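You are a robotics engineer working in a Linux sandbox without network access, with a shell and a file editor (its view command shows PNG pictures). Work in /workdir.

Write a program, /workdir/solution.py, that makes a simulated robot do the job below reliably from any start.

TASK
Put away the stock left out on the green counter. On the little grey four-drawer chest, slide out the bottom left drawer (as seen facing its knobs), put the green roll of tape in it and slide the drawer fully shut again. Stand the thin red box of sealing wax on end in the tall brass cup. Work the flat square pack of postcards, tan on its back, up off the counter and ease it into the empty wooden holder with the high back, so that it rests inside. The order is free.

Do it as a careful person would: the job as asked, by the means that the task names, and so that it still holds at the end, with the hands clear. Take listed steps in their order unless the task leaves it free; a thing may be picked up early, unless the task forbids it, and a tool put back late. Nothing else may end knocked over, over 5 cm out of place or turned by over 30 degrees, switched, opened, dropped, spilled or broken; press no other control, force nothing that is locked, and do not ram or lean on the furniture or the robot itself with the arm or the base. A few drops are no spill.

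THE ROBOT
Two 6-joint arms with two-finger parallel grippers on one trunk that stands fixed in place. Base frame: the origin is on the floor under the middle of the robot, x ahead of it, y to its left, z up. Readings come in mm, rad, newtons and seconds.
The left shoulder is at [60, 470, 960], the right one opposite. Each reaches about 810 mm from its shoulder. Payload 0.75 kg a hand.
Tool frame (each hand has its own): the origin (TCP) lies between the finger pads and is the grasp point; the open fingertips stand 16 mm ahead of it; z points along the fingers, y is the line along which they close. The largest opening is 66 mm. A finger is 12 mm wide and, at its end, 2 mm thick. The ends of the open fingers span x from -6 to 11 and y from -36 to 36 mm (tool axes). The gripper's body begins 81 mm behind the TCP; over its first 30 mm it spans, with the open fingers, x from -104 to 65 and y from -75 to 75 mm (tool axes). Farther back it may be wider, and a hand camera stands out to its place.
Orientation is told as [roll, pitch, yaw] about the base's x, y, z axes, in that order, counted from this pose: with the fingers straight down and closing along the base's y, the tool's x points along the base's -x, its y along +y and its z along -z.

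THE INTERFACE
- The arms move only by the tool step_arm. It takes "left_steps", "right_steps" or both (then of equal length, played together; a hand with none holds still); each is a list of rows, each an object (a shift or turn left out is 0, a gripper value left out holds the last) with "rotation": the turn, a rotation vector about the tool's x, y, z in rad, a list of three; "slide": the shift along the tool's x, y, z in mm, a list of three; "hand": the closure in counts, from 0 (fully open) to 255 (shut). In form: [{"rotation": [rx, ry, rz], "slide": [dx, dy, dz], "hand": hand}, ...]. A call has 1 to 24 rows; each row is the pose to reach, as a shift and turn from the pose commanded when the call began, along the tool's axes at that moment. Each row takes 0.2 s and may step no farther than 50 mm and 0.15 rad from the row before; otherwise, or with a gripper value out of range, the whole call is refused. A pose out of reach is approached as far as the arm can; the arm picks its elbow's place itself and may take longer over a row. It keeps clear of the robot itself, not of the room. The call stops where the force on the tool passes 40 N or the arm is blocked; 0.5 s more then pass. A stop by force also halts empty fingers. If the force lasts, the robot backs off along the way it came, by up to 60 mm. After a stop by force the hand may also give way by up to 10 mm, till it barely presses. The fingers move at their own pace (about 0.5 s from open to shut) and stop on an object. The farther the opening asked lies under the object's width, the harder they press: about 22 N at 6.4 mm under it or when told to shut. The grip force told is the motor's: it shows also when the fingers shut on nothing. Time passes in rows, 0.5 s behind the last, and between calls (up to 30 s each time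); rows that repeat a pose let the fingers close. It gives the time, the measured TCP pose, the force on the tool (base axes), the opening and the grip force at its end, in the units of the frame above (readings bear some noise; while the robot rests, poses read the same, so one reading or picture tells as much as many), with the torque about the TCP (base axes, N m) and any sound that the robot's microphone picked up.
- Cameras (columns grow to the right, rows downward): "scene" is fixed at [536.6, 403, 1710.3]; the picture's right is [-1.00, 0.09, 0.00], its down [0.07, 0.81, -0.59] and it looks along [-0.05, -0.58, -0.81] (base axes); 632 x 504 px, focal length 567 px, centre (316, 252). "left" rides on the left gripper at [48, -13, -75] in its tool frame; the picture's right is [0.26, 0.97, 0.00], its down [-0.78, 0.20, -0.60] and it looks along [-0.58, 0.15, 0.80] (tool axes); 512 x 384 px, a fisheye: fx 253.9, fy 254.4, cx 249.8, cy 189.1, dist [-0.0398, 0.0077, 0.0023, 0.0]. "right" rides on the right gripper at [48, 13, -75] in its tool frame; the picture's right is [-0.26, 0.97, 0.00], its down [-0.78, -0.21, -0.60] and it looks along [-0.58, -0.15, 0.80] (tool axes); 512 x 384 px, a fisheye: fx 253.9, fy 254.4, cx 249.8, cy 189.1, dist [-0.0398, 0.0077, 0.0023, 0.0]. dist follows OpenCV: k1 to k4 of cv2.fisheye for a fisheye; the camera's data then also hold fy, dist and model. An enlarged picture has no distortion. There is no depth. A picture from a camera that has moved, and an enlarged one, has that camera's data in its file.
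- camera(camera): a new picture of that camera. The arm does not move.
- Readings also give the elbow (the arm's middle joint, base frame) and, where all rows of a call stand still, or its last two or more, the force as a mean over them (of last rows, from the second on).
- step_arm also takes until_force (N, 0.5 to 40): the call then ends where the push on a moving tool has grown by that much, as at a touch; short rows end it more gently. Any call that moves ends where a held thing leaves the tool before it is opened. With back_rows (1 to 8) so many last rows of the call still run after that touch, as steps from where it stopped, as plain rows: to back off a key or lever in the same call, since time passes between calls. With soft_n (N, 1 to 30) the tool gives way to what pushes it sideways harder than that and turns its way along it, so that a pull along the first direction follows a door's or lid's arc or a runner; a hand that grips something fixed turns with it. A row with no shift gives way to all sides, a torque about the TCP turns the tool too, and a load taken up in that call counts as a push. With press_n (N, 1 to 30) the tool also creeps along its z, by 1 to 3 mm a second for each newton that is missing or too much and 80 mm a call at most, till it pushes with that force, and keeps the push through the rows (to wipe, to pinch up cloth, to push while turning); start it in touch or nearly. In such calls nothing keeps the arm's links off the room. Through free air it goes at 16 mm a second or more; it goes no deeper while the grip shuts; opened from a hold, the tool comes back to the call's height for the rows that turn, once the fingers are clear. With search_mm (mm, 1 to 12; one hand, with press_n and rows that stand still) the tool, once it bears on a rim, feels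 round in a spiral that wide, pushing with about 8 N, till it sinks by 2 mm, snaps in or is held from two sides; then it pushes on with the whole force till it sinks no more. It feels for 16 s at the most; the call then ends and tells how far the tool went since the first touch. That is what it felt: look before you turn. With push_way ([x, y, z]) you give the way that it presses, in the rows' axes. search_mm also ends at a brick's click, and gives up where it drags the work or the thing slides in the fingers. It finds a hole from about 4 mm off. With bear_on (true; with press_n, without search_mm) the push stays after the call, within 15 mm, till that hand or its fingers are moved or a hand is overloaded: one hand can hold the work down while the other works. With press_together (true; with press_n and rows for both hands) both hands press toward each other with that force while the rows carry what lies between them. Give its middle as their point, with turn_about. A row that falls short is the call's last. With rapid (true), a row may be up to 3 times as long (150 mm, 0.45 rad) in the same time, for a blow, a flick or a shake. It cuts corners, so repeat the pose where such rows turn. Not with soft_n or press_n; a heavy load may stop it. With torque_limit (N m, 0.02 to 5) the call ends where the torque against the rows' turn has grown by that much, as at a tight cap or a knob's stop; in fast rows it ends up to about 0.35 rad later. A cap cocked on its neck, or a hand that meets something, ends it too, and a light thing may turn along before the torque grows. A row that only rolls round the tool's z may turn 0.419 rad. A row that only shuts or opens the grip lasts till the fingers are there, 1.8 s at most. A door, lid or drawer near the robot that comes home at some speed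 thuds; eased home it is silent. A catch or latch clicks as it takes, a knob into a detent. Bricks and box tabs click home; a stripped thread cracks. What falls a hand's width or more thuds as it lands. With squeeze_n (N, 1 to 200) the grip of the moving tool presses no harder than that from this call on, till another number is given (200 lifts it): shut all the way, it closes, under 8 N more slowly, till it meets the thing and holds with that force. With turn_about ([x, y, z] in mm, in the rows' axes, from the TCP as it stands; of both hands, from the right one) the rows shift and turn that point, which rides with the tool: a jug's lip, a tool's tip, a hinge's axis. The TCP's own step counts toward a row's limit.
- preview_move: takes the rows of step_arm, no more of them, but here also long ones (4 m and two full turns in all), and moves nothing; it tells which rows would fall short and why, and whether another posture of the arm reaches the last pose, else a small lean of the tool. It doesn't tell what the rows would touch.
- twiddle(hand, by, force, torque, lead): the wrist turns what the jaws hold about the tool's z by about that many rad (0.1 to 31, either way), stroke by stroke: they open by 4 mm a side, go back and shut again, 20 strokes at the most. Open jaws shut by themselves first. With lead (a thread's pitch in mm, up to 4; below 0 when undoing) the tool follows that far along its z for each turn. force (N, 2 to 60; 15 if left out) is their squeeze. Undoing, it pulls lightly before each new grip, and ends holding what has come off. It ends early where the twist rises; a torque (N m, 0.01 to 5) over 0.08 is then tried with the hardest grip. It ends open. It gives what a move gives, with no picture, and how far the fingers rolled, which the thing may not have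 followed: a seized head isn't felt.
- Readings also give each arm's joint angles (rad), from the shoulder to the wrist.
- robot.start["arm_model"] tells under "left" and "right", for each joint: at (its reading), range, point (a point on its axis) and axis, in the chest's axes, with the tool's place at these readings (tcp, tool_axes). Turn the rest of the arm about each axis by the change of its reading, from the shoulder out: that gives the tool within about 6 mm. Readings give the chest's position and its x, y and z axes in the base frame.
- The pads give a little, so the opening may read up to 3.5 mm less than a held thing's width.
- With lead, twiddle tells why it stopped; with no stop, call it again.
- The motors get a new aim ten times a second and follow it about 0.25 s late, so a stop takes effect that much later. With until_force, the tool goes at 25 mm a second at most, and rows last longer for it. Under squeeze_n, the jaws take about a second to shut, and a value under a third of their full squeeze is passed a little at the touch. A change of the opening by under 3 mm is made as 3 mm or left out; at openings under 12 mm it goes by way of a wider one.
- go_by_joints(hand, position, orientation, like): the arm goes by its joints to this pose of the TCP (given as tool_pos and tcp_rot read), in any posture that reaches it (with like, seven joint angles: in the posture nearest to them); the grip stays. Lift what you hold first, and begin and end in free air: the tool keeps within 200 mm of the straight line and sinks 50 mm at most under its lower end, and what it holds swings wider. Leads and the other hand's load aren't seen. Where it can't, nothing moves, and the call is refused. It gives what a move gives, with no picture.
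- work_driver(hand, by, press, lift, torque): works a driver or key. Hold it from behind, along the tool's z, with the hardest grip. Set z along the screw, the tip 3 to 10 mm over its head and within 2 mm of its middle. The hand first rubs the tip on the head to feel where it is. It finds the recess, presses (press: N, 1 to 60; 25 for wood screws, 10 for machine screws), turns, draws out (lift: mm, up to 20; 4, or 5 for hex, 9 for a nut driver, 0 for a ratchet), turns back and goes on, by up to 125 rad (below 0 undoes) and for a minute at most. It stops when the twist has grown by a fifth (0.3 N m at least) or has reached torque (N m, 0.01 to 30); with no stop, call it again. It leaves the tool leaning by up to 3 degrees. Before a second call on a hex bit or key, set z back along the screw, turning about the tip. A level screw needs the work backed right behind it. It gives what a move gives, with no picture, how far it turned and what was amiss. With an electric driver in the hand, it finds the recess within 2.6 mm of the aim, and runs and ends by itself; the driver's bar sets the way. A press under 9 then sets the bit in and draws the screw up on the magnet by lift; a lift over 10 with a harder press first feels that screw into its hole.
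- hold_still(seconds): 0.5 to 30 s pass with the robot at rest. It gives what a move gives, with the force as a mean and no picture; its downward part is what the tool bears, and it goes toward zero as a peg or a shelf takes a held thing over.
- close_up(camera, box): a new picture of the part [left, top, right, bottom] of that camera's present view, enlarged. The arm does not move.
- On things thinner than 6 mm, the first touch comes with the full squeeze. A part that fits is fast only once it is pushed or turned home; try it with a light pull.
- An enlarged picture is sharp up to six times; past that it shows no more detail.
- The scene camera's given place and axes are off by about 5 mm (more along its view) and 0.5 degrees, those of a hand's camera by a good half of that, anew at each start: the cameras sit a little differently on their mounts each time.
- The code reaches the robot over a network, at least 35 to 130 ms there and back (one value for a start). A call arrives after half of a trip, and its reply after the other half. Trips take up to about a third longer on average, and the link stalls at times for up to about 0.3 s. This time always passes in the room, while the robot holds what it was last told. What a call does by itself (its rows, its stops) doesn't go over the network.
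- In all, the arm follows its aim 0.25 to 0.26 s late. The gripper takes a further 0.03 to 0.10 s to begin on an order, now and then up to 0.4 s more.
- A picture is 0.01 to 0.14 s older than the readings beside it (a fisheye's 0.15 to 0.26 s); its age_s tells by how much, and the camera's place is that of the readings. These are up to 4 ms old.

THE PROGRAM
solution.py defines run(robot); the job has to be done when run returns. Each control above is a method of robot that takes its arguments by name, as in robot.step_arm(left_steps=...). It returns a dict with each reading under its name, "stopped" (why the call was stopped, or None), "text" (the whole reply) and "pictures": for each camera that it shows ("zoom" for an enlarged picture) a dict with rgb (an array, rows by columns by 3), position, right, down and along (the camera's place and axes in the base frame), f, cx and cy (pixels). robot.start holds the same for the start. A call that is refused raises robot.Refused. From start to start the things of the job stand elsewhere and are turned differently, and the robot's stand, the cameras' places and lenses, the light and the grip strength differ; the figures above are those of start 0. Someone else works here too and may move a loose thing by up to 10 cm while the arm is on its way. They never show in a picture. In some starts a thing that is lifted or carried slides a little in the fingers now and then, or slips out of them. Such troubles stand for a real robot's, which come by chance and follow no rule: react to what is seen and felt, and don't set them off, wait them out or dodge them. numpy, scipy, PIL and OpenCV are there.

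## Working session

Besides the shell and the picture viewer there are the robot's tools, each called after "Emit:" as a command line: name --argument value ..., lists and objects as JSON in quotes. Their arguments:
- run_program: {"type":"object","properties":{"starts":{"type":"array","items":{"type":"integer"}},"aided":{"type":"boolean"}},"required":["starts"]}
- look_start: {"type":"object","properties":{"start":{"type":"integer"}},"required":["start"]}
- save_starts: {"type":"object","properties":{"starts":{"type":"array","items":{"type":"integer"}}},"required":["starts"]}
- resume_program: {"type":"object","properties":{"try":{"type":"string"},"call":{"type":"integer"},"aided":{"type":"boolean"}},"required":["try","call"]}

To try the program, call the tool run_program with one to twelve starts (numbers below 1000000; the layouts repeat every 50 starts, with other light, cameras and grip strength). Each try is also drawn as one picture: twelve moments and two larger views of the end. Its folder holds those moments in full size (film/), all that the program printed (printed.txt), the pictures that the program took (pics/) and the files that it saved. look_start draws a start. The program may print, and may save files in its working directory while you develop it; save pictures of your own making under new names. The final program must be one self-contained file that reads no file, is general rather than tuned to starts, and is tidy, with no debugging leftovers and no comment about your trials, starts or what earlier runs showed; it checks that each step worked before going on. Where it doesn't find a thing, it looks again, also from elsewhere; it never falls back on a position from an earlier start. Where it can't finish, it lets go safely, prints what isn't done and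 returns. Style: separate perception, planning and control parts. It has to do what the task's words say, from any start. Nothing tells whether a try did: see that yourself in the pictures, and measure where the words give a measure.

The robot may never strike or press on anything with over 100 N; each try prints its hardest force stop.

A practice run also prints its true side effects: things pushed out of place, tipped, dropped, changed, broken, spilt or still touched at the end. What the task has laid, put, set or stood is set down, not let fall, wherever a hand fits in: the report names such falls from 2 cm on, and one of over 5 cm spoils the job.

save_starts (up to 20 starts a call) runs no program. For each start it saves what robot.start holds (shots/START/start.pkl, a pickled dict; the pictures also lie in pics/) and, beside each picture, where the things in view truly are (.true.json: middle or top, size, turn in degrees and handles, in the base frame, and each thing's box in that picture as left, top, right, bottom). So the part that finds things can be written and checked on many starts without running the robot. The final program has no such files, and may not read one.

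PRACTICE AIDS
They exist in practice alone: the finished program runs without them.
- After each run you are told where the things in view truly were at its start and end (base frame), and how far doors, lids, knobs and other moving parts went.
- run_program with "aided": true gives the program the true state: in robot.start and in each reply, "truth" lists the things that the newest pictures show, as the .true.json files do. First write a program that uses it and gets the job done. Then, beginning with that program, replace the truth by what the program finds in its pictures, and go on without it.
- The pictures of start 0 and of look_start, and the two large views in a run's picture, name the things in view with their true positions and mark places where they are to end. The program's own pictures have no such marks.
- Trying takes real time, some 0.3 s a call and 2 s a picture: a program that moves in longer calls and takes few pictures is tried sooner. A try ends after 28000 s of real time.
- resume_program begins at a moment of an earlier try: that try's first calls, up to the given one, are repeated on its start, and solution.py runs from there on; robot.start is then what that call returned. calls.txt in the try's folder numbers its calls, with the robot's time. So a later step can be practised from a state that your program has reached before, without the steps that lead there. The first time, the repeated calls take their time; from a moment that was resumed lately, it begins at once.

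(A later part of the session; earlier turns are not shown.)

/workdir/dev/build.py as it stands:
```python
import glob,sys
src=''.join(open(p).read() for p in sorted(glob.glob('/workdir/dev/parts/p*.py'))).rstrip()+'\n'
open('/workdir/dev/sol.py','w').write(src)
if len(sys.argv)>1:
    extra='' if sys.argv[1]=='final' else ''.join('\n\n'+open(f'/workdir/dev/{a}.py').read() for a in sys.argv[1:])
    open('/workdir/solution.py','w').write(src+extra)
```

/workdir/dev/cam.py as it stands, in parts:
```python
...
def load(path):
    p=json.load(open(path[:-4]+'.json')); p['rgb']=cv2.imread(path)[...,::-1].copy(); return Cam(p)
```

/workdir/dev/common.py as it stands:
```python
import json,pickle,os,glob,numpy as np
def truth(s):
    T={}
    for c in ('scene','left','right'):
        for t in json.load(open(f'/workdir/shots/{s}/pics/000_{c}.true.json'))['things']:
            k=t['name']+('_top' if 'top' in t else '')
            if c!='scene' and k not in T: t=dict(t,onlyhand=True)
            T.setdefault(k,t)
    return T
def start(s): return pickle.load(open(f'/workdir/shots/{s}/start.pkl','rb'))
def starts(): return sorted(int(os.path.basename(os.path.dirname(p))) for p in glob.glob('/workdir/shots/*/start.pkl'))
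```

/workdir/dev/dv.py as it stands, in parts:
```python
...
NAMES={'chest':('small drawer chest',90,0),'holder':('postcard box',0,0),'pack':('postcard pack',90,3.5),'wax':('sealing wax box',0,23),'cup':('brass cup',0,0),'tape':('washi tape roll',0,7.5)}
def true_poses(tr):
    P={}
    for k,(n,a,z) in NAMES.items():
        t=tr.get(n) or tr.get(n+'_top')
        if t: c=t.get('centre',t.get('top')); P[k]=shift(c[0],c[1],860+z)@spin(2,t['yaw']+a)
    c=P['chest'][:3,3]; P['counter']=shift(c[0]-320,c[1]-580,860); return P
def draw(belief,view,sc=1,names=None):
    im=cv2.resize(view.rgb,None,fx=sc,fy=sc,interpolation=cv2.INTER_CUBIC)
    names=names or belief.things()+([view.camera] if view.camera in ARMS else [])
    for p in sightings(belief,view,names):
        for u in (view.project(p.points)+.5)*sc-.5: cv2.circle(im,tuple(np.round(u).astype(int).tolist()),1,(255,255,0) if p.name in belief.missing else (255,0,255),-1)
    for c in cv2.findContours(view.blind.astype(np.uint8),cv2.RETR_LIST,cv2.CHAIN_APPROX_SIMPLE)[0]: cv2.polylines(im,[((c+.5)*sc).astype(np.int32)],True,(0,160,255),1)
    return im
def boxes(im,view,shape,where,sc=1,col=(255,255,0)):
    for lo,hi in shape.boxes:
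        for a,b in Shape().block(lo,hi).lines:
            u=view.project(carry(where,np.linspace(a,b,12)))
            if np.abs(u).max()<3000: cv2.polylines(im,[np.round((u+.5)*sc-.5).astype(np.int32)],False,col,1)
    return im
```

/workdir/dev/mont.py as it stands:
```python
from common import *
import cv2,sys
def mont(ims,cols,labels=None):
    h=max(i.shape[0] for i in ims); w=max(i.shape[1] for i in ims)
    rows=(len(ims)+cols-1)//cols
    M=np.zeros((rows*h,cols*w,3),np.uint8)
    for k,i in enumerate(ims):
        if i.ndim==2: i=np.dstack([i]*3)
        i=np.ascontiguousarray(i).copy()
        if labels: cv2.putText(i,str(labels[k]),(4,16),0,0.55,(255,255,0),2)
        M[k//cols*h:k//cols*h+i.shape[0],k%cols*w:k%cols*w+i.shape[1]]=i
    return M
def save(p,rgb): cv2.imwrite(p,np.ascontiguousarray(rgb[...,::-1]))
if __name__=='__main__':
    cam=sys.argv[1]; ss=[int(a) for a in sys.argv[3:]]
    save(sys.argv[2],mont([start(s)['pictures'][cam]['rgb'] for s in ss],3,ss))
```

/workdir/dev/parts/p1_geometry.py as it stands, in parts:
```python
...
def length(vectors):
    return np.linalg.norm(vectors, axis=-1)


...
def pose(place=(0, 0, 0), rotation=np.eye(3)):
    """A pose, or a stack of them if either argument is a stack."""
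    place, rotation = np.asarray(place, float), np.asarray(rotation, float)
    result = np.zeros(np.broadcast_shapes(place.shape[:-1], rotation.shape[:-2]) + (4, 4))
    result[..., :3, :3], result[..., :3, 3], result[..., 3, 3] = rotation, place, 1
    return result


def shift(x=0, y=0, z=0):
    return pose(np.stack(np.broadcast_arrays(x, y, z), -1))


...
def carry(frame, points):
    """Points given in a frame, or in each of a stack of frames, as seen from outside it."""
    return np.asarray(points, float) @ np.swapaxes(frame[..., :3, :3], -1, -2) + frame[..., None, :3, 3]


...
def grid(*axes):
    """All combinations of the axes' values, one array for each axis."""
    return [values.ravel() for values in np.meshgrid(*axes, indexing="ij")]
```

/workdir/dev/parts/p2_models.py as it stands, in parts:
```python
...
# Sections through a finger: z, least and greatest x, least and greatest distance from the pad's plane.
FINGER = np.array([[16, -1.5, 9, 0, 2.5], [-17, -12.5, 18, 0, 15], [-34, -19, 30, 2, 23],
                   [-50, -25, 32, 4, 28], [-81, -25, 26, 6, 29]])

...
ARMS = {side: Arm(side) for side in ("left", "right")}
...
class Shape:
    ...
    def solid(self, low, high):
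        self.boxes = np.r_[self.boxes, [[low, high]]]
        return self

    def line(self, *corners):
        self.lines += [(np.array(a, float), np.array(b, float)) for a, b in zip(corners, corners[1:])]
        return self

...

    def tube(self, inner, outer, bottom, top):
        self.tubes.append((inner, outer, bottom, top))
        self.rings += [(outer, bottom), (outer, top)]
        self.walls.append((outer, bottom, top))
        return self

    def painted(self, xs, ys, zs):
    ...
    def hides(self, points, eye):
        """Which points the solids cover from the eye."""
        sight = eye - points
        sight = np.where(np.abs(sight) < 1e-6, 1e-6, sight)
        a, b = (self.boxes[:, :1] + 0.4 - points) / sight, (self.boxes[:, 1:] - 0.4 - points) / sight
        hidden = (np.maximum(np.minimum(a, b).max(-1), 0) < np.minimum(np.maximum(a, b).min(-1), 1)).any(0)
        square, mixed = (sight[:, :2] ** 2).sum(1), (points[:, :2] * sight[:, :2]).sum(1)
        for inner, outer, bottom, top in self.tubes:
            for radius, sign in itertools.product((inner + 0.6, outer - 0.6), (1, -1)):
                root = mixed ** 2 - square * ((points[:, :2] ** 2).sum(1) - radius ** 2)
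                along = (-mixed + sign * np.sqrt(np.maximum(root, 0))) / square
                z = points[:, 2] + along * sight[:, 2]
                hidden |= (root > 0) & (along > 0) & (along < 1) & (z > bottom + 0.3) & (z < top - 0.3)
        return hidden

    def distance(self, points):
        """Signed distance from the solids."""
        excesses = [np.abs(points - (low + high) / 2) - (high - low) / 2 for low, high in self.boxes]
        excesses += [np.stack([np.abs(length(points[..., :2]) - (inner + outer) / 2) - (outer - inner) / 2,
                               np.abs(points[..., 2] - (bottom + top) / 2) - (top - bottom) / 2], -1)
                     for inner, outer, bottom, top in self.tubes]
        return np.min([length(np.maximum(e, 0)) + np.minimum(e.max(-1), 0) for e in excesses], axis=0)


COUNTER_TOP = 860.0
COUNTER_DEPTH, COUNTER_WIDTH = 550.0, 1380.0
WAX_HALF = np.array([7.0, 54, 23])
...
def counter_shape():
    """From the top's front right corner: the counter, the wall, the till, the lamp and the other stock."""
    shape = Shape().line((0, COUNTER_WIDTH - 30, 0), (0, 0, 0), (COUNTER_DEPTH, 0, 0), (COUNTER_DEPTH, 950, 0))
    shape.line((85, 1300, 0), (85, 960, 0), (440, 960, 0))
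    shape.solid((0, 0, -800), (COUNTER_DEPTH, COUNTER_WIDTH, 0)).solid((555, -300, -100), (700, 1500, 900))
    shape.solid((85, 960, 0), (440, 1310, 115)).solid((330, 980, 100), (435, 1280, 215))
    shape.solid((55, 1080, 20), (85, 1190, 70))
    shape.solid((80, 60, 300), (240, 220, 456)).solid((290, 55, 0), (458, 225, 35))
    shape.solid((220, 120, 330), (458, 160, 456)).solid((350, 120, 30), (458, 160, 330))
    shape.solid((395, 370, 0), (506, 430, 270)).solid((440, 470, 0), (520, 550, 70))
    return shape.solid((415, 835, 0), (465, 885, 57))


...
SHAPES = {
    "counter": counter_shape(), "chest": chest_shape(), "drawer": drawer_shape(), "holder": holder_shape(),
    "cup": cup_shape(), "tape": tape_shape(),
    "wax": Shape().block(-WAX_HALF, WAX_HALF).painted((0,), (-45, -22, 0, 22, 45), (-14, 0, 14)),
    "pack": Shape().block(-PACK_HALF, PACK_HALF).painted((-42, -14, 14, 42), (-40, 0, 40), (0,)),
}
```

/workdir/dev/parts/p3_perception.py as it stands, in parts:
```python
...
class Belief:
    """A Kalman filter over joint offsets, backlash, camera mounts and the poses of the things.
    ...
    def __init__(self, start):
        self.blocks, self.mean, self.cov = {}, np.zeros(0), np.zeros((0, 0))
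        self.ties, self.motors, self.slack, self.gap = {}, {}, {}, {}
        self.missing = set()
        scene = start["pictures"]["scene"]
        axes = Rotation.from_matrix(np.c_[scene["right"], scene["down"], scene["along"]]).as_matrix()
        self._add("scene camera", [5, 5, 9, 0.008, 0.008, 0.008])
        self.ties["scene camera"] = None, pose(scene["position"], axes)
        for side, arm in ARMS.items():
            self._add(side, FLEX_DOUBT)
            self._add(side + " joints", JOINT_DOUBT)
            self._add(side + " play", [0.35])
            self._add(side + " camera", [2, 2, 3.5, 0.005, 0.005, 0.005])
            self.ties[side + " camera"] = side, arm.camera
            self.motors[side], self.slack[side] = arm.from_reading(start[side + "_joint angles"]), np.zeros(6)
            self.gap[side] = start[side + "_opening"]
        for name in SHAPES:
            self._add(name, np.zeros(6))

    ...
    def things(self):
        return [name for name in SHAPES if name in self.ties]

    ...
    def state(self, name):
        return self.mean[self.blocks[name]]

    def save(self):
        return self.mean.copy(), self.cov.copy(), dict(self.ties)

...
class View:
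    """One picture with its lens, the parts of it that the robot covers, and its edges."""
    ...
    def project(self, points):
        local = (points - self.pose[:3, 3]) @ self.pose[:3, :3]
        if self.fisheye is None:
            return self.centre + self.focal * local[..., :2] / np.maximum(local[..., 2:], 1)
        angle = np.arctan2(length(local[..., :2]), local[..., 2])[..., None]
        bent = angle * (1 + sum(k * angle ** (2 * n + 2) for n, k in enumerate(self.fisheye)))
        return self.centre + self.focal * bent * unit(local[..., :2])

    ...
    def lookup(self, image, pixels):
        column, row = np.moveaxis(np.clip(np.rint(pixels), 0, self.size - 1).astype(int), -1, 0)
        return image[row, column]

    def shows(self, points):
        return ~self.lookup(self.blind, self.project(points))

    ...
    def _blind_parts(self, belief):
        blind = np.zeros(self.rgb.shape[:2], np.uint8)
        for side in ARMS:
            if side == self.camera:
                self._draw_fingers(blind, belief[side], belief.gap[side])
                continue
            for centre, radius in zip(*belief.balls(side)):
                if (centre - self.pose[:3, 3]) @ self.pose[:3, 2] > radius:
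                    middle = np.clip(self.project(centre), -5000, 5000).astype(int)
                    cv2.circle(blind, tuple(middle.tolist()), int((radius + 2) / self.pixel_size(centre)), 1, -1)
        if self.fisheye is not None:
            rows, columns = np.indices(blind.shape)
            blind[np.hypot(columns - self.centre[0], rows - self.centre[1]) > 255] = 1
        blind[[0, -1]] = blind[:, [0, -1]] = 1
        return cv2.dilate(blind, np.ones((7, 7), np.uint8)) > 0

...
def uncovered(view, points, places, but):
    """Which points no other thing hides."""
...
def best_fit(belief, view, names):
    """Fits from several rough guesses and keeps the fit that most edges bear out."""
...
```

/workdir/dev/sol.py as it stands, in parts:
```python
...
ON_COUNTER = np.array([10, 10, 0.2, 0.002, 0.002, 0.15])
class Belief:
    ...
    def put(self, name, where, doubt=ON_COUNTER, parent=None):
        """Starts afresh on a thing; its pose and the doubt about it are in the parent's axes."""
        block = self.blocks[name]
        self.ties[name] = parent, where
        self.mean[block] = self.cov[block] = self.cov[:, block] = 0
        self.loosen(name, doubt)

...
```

View /tmp/a.png

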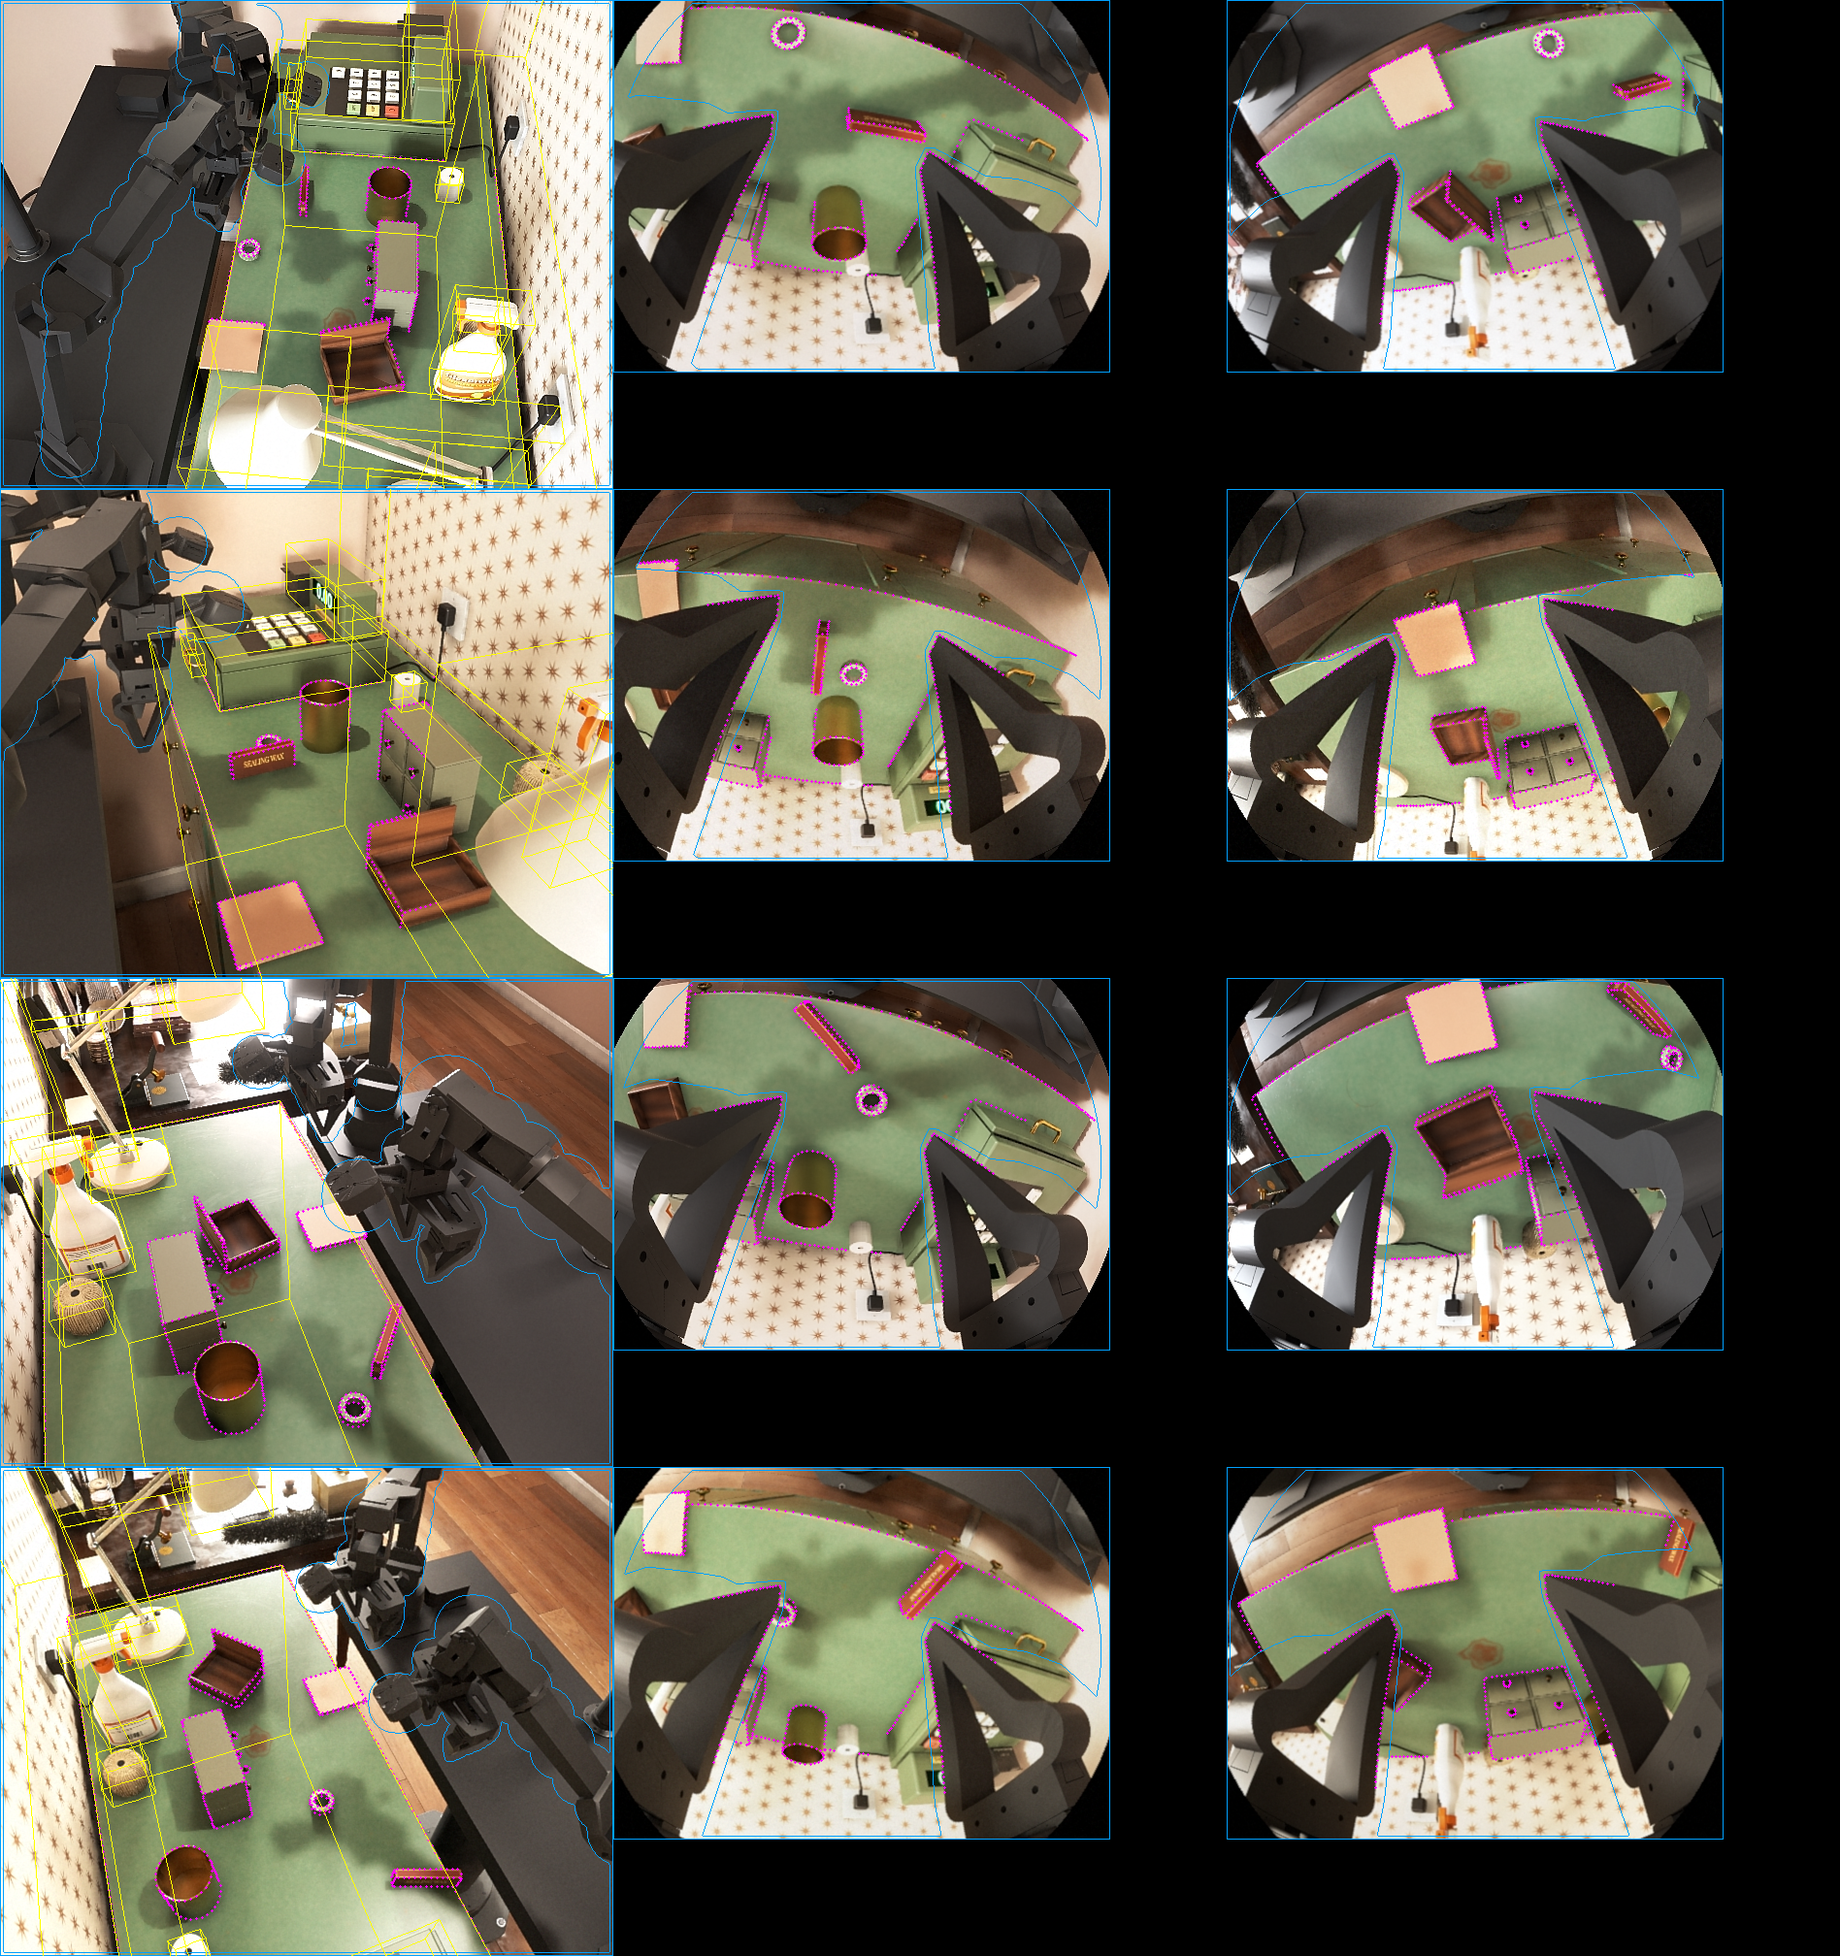

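```bash
cd /workdir/dev; cat > /tmp/t2.py <<'E'
from dv import *
from scipy.optimize import least_squares
L=pickle.load(open('/workdir/runs/005_start8/log.pkl','rb'))
b=Belief(dict(L[0]['r'],pictures=L[0]['pics'])); v=View('right',L[9]['pics']['right'],b); best_fit(b,v,['right']); print(b.state('right camera'))
T=b['right']
def px(x,y,k): return np.array([(x-1024*(k%2)+.5)/2-.5,(y-588*(k//2)+.5)/2-.5+90])
G=[66,49,16,33]
def tri(name,obs):
    f=lambda p: np.concatenate([v.project(carry(T,[[p[0],s*(G[k]/2+p[1]),p[2]]]))[0]-px(x,y,k) for k,s,x,y in obs])
    r=least_squares(f,[10,5,-40.]); print(name,r.x,np.abs(r.fun).max().round(1))
tri('notch',[(0,1,768,153),(1,1,1713,174),(2,1,592,778),(3,1,1675,768)])
tri('top',[(0,1,832,132),(1,1,1752,153),(2,1,600,768),(3,1,1705,751)])
tri('root',[(0,1,910,328),(1,1,1833,365),(2,1,680,990),(3,1,1787,968),(0,-1,110,428),(1,-1,1175,430),(2,-1,222,1028),(3,-1,1200,1022)])
tri('outer root',[(1,1,2022,290),(2,1,930,905),(3,1,1998,880),(0,-1,30,415),(1,-1,1088,418),(2,-1,105,1008),(3,-1,1100,1008)])
tri('side',[(0,1,912,255),(1,1,1833,300),(3,1,1787,905),(0,-1,85,345),(1,-1,1152,350),(2,-1,192,945),(3,-1,1172,940)])
tri('outer top',[(1,1,1935,102),(2,1,830,706),(3,1,1905,694),(0,1,975,92)])
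tri('outer side',[(1,1,2035,240),(2,1,938,850),(3,1,2010,825),(0,-1,19,345),(1,-1,1067,345),(2,-1,75,932),(3,-1,1077,930)])
tri('heel',[(0,1,780,505),(1,1,1748,525),(3,1,1727,1117),(0,-1,330,553),(1,-1,1398,558),(2,-1,422,1150),(3,-1,1412,1147)])
tri('base outer',[(2,1,1003,1040),(2,-1,68,1085),(3,-1,1085,1080)])
E
./py /tmp/t2.py
```

```text
Traceback (most recent call last):
  File "/tmp/t2.py", line 4, in <module>
    b=Belief(dict(L[0]['r'],pictures=L[0]['pics'])); v=View('right',L[9]['pics']['right'],b); best_fit(b,v,['right']); print(b.state('right camera'))
                                                                    ~~~~~~~~~~~~^^^^^^^^^
KeyError: 'right'
```

```bash
cd /workdir/dev; sed -i "s/L\[9\]/L[10]/" /tmp/t2.py; ./py /tmp/t2.py
```

```text
[ 0.63  1.19  1.7   0.   -0.    0.  ]
notch [  4.4    6.49 -19.43] 7.4
top [ 16.46   7.04 -33.81] 10.7
root [ 14.44   7.51 -57.91] 26.4
outer root [ 15.05  29.06 -58.12] 17.0
side [ 22.92   4.37 -56.53] 24.8
outer top [ 16.5   34.8  -31.61] 6.8
outer side [ 21.1  28.5 -55.4] 22.4
heel [-29.59   5.14 -57.67] 19.3
base outer [ 16.7   29.51 -70.02] 8.8
```

```bash
cd /workdir/dev; python3 - <<'E'
import re
p='parts/p2_models.py'; s=open(p).read()
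s=s.replace('''FINGER = np.array([[16, -1.5, 9, 0, 2.5], [-17, -12.5, 18, 0, 15], [-34, -19, 30, 2, 23],
                   [-50, -25, 32, 4, 28], [-81, -25, 26, 6, 29]])''','''FINGER = np.array([[16, -1.5, 9, 0, 2.5], [-17, -12.5, 15.5, 2, 15], [-32, -18, 18, 4, 21.5],
                   [-37, -20, 21.5, 5, 31], [-50, -25, 24, 6, 31], [-81, -30, 20, 8, 33]])''')
s=s.replace('''    def tube(self, inner, outer, bottom, top):
        self.tubes.append((inner, outer, bottom, top))
        self.rings += [(outer, bottom), (outer, top)]
        self.walls.append((outer, bottom, top))
        return self
''','''    def round_solid(self, middle, inner, outer, bottom, top):
        self.tubes.append((np.array(middle, float), inner, outer, bottom, top))
        return self

    def tube(self, inner, outer, bottom, top):
        self.rings += [(outer, bottom), (outer, top)]
        self.walls.append((outer, bottom, top))
        return self.round_solid((0, 0), inner, outer, bottom, top)
''')
s=s.replace('''        square, mixed = (sight[:, :2] ** 2).sum(1), (points[:, :2] * sight[:, :2]).sum(1)
        for inner, outer, bottom, top in self.tubes:
            for radius, sign in itertools.product((inner + 0.6, outer - 0.6), (1, -1)):
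                root = mixed ** 2 - square * ((points[:, :2] ** 2).sum(1) - radius ** 2)
                along = (-mixed + sign * np.sqrt(np.maximum(root, 0))) / square
                z = points[:, 2] + along * sight[:, 2]
                hidden |= (root > 0) & (along > 0) & (along < 1) & (z > bottom + 0.3) & (z < top - 0.3)
        return hidden
''','''        square = (sight[:, :2] ** 2).sum(1)
        for middle, inner, outer, bottom, top in self.tubes:
            flat, radii = points[:, :2] - middle, np.array([[inner + 0.6], [outer - 0.6]])
            mixed = (flat * sight[:, :2]).sum(1)
            root = mixed ** 2 - square * ((flat ** 2).sum(1) - radii ** 2)
            along = (np.multiply.outer([1, -1], np.sqrt(np.maximum(root, 0))) - mixed) / square
            z = points[:, 2] + along * sight[:, 2]
            hidden |= ((root > 0) & (along > 0) & (along < 1) & (z > bottom + 0.3) & (z < top - 0.3)).any((0, 1))
        return hidden
''')
s=s.replace('''        excesses += [np.stack([np.abs(length(points[..., :2]) - (inner + outer) / 2) - (outer - inner) / 2,
                               np.abs(points[..., 2] - (bottom + top) / 2) - (top - bottom) / 2], -1)
                     for inner, outer, bottom, top in self.tubes]
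''','''        excesses += [np.stack([np.abs(length(points[..., :2] - middle) - (inner + outer) / 2) - (outer - inner) / 2,
                               np.abs(points[..., 2] - (bottom + top) / 2) - (top - bottom) / 2], -1)
                     for middle, inner, outer, bottom, top in self.tubes]
''')
s=s.replace('''    shape.solid((80, 60, 300), (240, 220, 456)).solid((290, 55, 0), (458, 225, 35))
    shape.solid((220, 120, 330), (458, 160, 456)).solid((350, 120, 30), (458, 160, 330))
    shape.solid((395, 370, 0), (506, 430, 270)).solid((440, 470, 0), (520, 550, 70))
    return shape.solid((415, 835, 0), (465, 885, 57))
''','''    shape.round_solid((160, 140), 0, 80, 300, 370).round_solid((175, 140), 0, 52, 370, 456)
    shape.solid((220, 130, 330), (458, 150, 456)).solid((350, 130, 30), (458, 150, 330))
    shape.round_solid((373, 140), 0, 85, 0, 35).solid((395, 370, 0), (506, 430, 270))
    return shape.round_solid((480, 510), 0, 40, 0, 70).round_solid((440, 860), 0, 25, 0, 57)
''')
open(p,'w').write(s)
s=open('dv.py').read()
s=s.replace('''    return im
def boxes''','''    return im
def boxes''').replace('''            if np.abs(u).max()<3000: cv2.polylines(im,[np.round((u+.5)*sc-.5).astype(np.int32)],False,col,1)
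''','''            if np.abs(u).max()<3000: cv2.polylines(im,[np.round((u+.5)*sc-.5).astype(np.int32)],False,col,1)
    a=np.linspace(0,6.283,40)
    for m,ri,r,z0,z1 in shape.tubes:
        for z in (z0,z1):
            u=view.project(carry(where,np.c_[m[0]+r*np.cos(a),m[1]+r*np.sin(a),z+0*a]))
            if np.abs(u).max()<3000: cv2.polylines(im,[np.round((u+.5)*sc-.5).astype(np.int32)],False,col,1)
''')
open('dv.py','w').write(s)
E
python3 build.py; cat > /tmp/t1.py <<'E'
from dv import *
ims=[]
for s in (1,3,5,7,2,4):
    st=start(s); b=Belief(st); P=true_poses(truth(s))
    for k,T in P.items(): b.put(k,T,ON_COUNTER*[.05,.05,1,1,1,.05])
    v=View('scene',st['pictures']['scene'],b); parts=best_fit(b,v,b.things())
    ims.append(boxes(v.rgb.copy(),v,SHAPES['counter'],b['counter'],col=(0,0,255)))
L=pickle.load(open('/workdir/runs/005_start8/log.pkl','rb'))
b=Belief(dict(L[0]['r'],pictures=L[0]['pics'])); v=View('right',L[10]['pics']['right'],b); best_fit(b,v,['right'])
for i in (10,30,36-4):
    b.gap['right']=L[i]['r']['right_opening']; v=View('right',L[i]['pics']['right'],b); ims.append(draw(b,v))
save('/tmp/a.png',mont(ims,3))
E
./py /tmp/t1.py
```

```text
(no output)
```

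View /tmp/a.png

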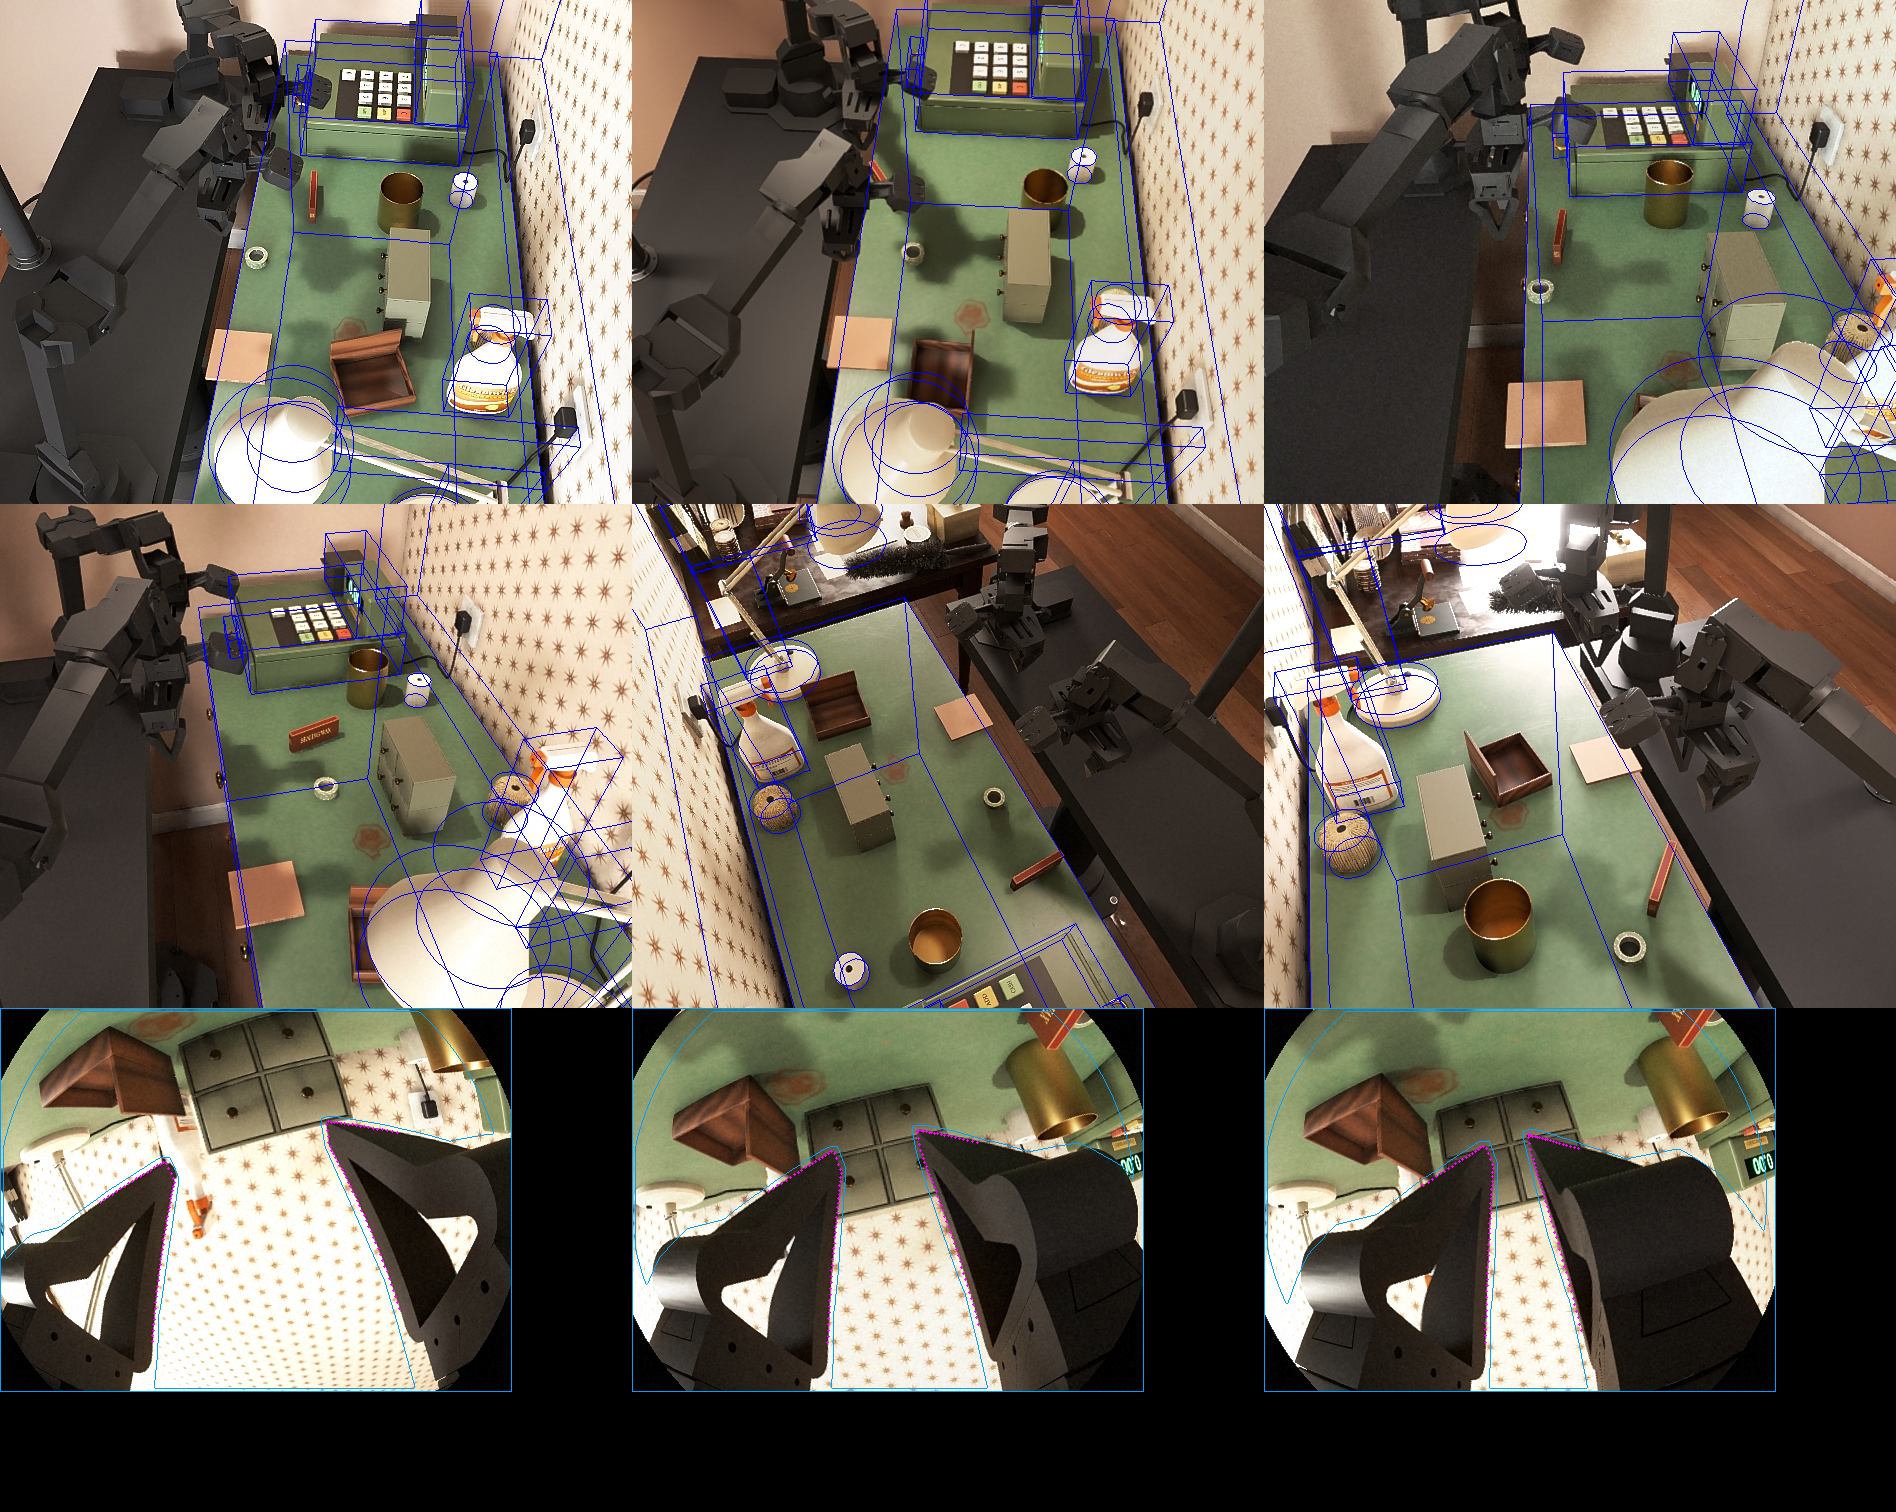

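```bash
cd /workdir/dev; python3 - <<'E'
p='parts/p2_models.py'; s=open(p).read()
s=s.replace('''    shape.round_solid((160, 140), 0, 80, 300, 370).round_solid((175, 140), 0, 52, 370, 456)
''','''    shape.round_solid((160, 140), 0, 80, 300, 345).round_solid((168, 140), 0, 60, 345, 395)
    shape.round_solid((188, 140), 0, 38, 395, 456)
''').replace("COUNTER_DEPTH, COUNTER_WIDTH = 550.0, 1380.0","COUNTER_DEPTH, COUNTER_WIDTH = 550.0, 1350.0")
open(p,'w').write(s)
p='parts/p3_perception.py'; s=open(p).read()
s=s.replace("> 255] = 1","> 268] = 1")
open(p,'w').write(s)
E
python3 build.py; cat > /tmp/t3.py <<'E'
from dv import *
S={}; SUP={}; ST=[]
for s in starts():
    st=start(s); b=Belief(st); P=true_poses(truth(s))
    for k,T in P.items(): b.put(k,T,ON_COUNTER*[.05,.05,1,1,1,.05])
    for c in ('scene','left','right'):
        v=View(c,st['pictures'][c],b)
        if c in ARMS: f=best_fit(b,v,[c]); v=View(c,st['pictures'][c],b); SUP.setdefault('fingers',[]).append(f[c].support)
        parts=best_fit(b,v,b.things()); places={k:b[k] for k in b.things()}
        for k,p in parts.items():
            if p.share>.5: SUP.setdefault(k,[]).append(p.support)
        sm=cv2.blur(v.tones,(3,3))
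        g=carry(b['counter'],np.stack(grid(np.arange(20,400,20),np.arange(200,940,20),[.5]),-1)); g=g[v.shows(g)]
        t=v.lookup(sm,v.project(g)); base=np.median(t,0); S.setdefault('counter',[]).append(t-base); S.setdefault('base',[]).append(base[None])
        for k in NAMES:
            q=carry(b[k],SHAPES[k].paint); q=q[v.shows(q)&uncovered(v,q,places,k)]
            if len(q)>3: t=v.lookup(sm,v.project(q))-base; S.setdefault(k,[]).append(t)
    ST.append(np.r_[b.state('scene camera'),b.state('left camera'),b.state('right camera'),b.state('left joints'),b.state('right joints')])
for k,v in S.items():
    a=np.concatenate(v); m=np.array([np.median(x,0) for x in v])
    print(k,len(v))
    for j,n in enumerate(('lum','red','blue')): print('   ',n,np.percentile(a[:,j],[2,10,50,90,98]),np.percentile(m[:,j],[0,5,50,95,100]))
for k,v in SUP.items(): print(k,np.percentile(v,[0,2,10,50,90]))
ST=np.array(ST).reshape(-1,5,6)*np.array([[1,1,1,1e3,1e3,1e3]]*3+[[1e3]*6]*2); print(ST.mean(0),ST.std(0),np.abs(ST).max(0),sep='\n')
E
./py /tmp/t3.py
```

```text
Traceback (most recent call last):
  File "/tmp/t3.py", line 16, in <module>
    q=carry(b[k],SHAPES[k].paint); q=q[v.shows(q)&uncovered(v,q,places,k)]
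            ~^^^
  File "/workdir/dev/sol.py", line 437, in __getitem__
    return self.frame(name)[0]
           ~~~~~~~~~~^^^^^^
  File "/workdir/dev/sol.py", line 472, in frame
    parent, where = self.ties[name]
                    ~~~~~~~~~^^^^^^
KeyError: 'cup'
```

```bash
cd /workdir/dev; sed -i "s/for k in NAMES:/for k in [k for k in NAMES if k in P]:/; s/^    for k,T in P.items(): b.put/    if len(P)<7: print(s,'lacks',set(NAMES)-set(P))\n&/" /tmp/t3.py; ./py /tmp/t3.py
```

```text
11 lacks {'cup'}
Traceback (most recent call last):
  File "/tmp/t3.py", line 4, in <module>
    st=start(s); b=Belief(st); P=true_poses(truth(s))
                                 ~~~~~~~~~~^^^^^^^^^^
  File "/workdir/dev/dv.py", line 13, in true_poses
    c=P['chest'][:3,3]; P['counter']=shift(c[0]-320,c[1]-580,860); return P
      ~^^^^^^^^^
KeyError: 'chest'
```

```bash
cd /workdir/dev; python3 - <<'E'
s=open('dv.py').read()
s=s.replace("    c=P['chest'][:3,3]; P['counter']","    if 'chest' not in P and 'pack' in P: P['chest']=shift(*(P['pack'][:3,3]+[288,139,-3.5]).round(-1))\n    c=P['chest'][:3,3]; P['counter']")
open('dv.py','w').write(s)
E
./py /tmp/t3.py
```

```text
11 lacks {'cup'}
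34 lacks {'cup'}
39 lacks {'cup'}
44 lacks {'cup'}
45 lacks {'cup'}
47 lacks {'holder'}
50 lacks {'cup'}
57 lacks {'cup'}
counter 177
    lum [-1.08 -0.6   0.    0.22  0.45] [-0. -0.  0.  0.  0.]
    red [-0.15 -0.09  0.    0.66  1.16] [-0. -0.  0.  0.  0.]
    blue [-0.5  -0.22  0.    0.05  0.12] [-0. -0.  0.  0.  0.]
base 177
    lum [4.6  4.74 4.98 5.25 5.33] [4.52 4.69 4.98 5.29 5.46]
    red [-0.29 -0.22 -0.14 -0.06 -0.  ] [-0.35 -0.23 -0.14 -0.03  0.1 ]
    blue [-0.34 -0.31 -0.25 -0.18 -0.13] [-0.37 -0.32 -0.25 -0.17 -0.08]
chest 153
    lum [-0.74 -0.51  0.06  0.22  0.29] [-0.4  -0.21 -0.03  0.17  0.27]
    red [0.16 0.23 0.31 0.37 0.41] [0.15 0.22 0.3  0.36 0.43]
    blue [-0.14 -0.09 -0.04  0.01  0.04] [-0.11 -0.07 -0.04 -0.01  0.01]
holder 134
    lum [-1.65 -1.3  -0.82 -0.35 -0.  ] [-1.4  -1.2  -0.8  -0.43  0.72]
    red [0.52 0.77 0.99 1.12 1.2 ] [0.22 0.77 0.99 1.11 1.2 ]
    blue [-0.43 -0.37 -0.26 -0.13  0.01] [-0.44 -0.38 -0.26 -0.13  0.16]
pack 171
    lum [-0.03  0.13  0.35  0.48  0.59] [-0.3   0.12  0.35  0.51  0.83]
    red [0.08 0.22 0.44 0.72 0.93] [0.06 0.18 0.42 0.78 1.06]
    blue [-0.23 -0.17 -0.01  0.11  0.2 ] [-0.26 -0.19  0.    0.14  0.25]
wax 158
    lum [-1.25 -1.04 -0.49 -0.11  0.03] [-1.24 -1.08 -0.51 -0.14 -0.04]
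    red [0.8  0.96 1.27 1.7  2.01] [0.75 0.99 1.27 1.66 2.03]
    blue [-0.65 -0.57 -0.45 -0.31 -0.24] [-0.61 -0.55 -0.45 -0.32 -0.21]
cup 105
    lum [-1.33 -1.15 -0.61 -0.36 -0.12] [-1.18 -0.96 -0.61 -0.43 -0.37]
    red [0.1  0.24 0.47 1.19 1.29] [0.27 0.33 0.45 1.12 1.16]
    blue [-0.98 -0.86 -0.53 -0.38 -0.21] [-0.82 -0.76 -0.53 -0.43 -0.41]
tape 162
    lum [-0.99 -0.46  0.26  0.48  0.56] [-0.68 -0.31  0.27  0.47  0.56]
    red [0.07 0.12 0.21 0.36 0.48] [-0.01  0.11  0.22  0.34  0.52]
    blue [-0.23 -0.12  0.02  0.14  0.18] [-0.21 -0.12  0.02  0.14  0.22]
counter [0.43 0.54 0.63 0.72 0.83]
chest [0.46 0.51 0.57 0.7  0.83]
holder [0.13 0.47 0.52 0.65 0.77]
cup [0.19 0.27 0.38 0.59 0.69]
tape [0.29 0.39 0.53 0.7  0.83]
wax [0.29 0.39 0.56 0.72 0.83]
pack [0.49 0.66 0.75 0.87 0.92]
fingers [0.73 0.75 0.91 0.94 0.97]
[[ 0.76 -0.25 -3.04 -0.7   1.5  -0.71]
 [ 0.65  0.21 -0.66 -0.55  1.43 -0.46]
 [ 0.35  0.65 -1.57 -0.12 -0.79  0.6 ]
 [-2.41 -0.6  -1.31  7.51  3.53  2.02]
 [ 1.9   0.39 -1.01 -4.87  3.53  2.04]]
[[ 3.11  2.76  5.01  5.17  4.29  4.81]
 [ 1.53  1.56  3.34  1.28  1.81  2.14]
 [ 1.52  1.61  3.54  1.54  1.96  2.31]
 [14.02  5.09  4.01 36.7  18.53 32.45]
 [16.91  5.4   6.88 40.78 22.15 43.53]]
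[[  7.48   6.9   14.61  13.05  14.25  11.46]
 [  4.12   4.04   9.14   3.61   5.05   9.61]
 [  3.83   3.65   9.06   3.54   6.79   8.22]
 [ 33.76  13.28  12.82  86.61  50.69  77.25]
 [ 37.18  12.46  17.89  84.09  62.52 100.85]]
```

```bash
cd /workdir/dev; cat > /tmp/t4.py <<'E'
from dv import *
acc={}
for s in starts()[:40]:
    st=start(s); b=Belief(st); P=true_poses(truth(s))
    for k,T in P.items(): b.put(k,T,ON_COUNTER*[.05,.05,1,1,1,.05])
    v=View('scene',st['pictures']['scene'],b); best_fit(b,v,b.things())
    def rect(tag,f,us,vs):
        U,V=np.meshgrid(us,vs); Q=carry(P['counter'],f(U.ravel(),V.ravel())); u=v.project(Q).reshape(*U.shape,2).astype(np.float32)
        im=cv2.remap(v.rgb,u,None,cv2.INTER_LINEAR).astype(float); ok=v.shows(Q).reshape(U.shape)[...,None]*1.
        a=acc.setdefault(tag,[0,1e-9]); a[0]=a[0]+im*ok; a[1]=a[1]+ok
    side='m' if v.pose[1,3]<0 else 'p'
    rect('top'+side,lambda u,w:np.c_[w,u,0*u],np.arange(1400,-50,-1.),np.arange(600,-50,-1.))
    if side=='m': rect('till',lambda u,w:np.c_[u,960+0*u,w],np.arange(50,500,.5),np.arange(150,-30,-.5))
ims={k:(a/w).astype(np.uint8).copy() for k,(a,w) in acc.items()}
for k in ('topm','topp'):
    for y in range(0,1400,50): cv2.line(ims[k],(1400-y,640),(1400-y,650),(255,0,0)); cv2.putText(ims[k],str(y),(1400-y-12,636),0,.35,(255,0,0))
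    for x in range(0,600,50): cv2.line(ims[k],(0,600-x),(10,600-x),(255,0,0)); cv2.putText(ims[k],str(x),(12,600-x+4),0,.35,(255,0,0))
for z in range(0,150,10): cv2.line(ims['till'],(0,(150-z)*2),(30,(150-z)*2),(255,0,0)); cv2.putText(ims['till'],str(z),(32,(150-z)*2+4),0,.35,(255,0,0))
t=np.zeros((360,1450,3),np.uint8); t[:,:900]=ims['till']
save('/tmp/a.png',np.vstack([ims['topm'],ims['topp'],t]))
E
./py /tmp/t4.py
```

```text
(no output)
```

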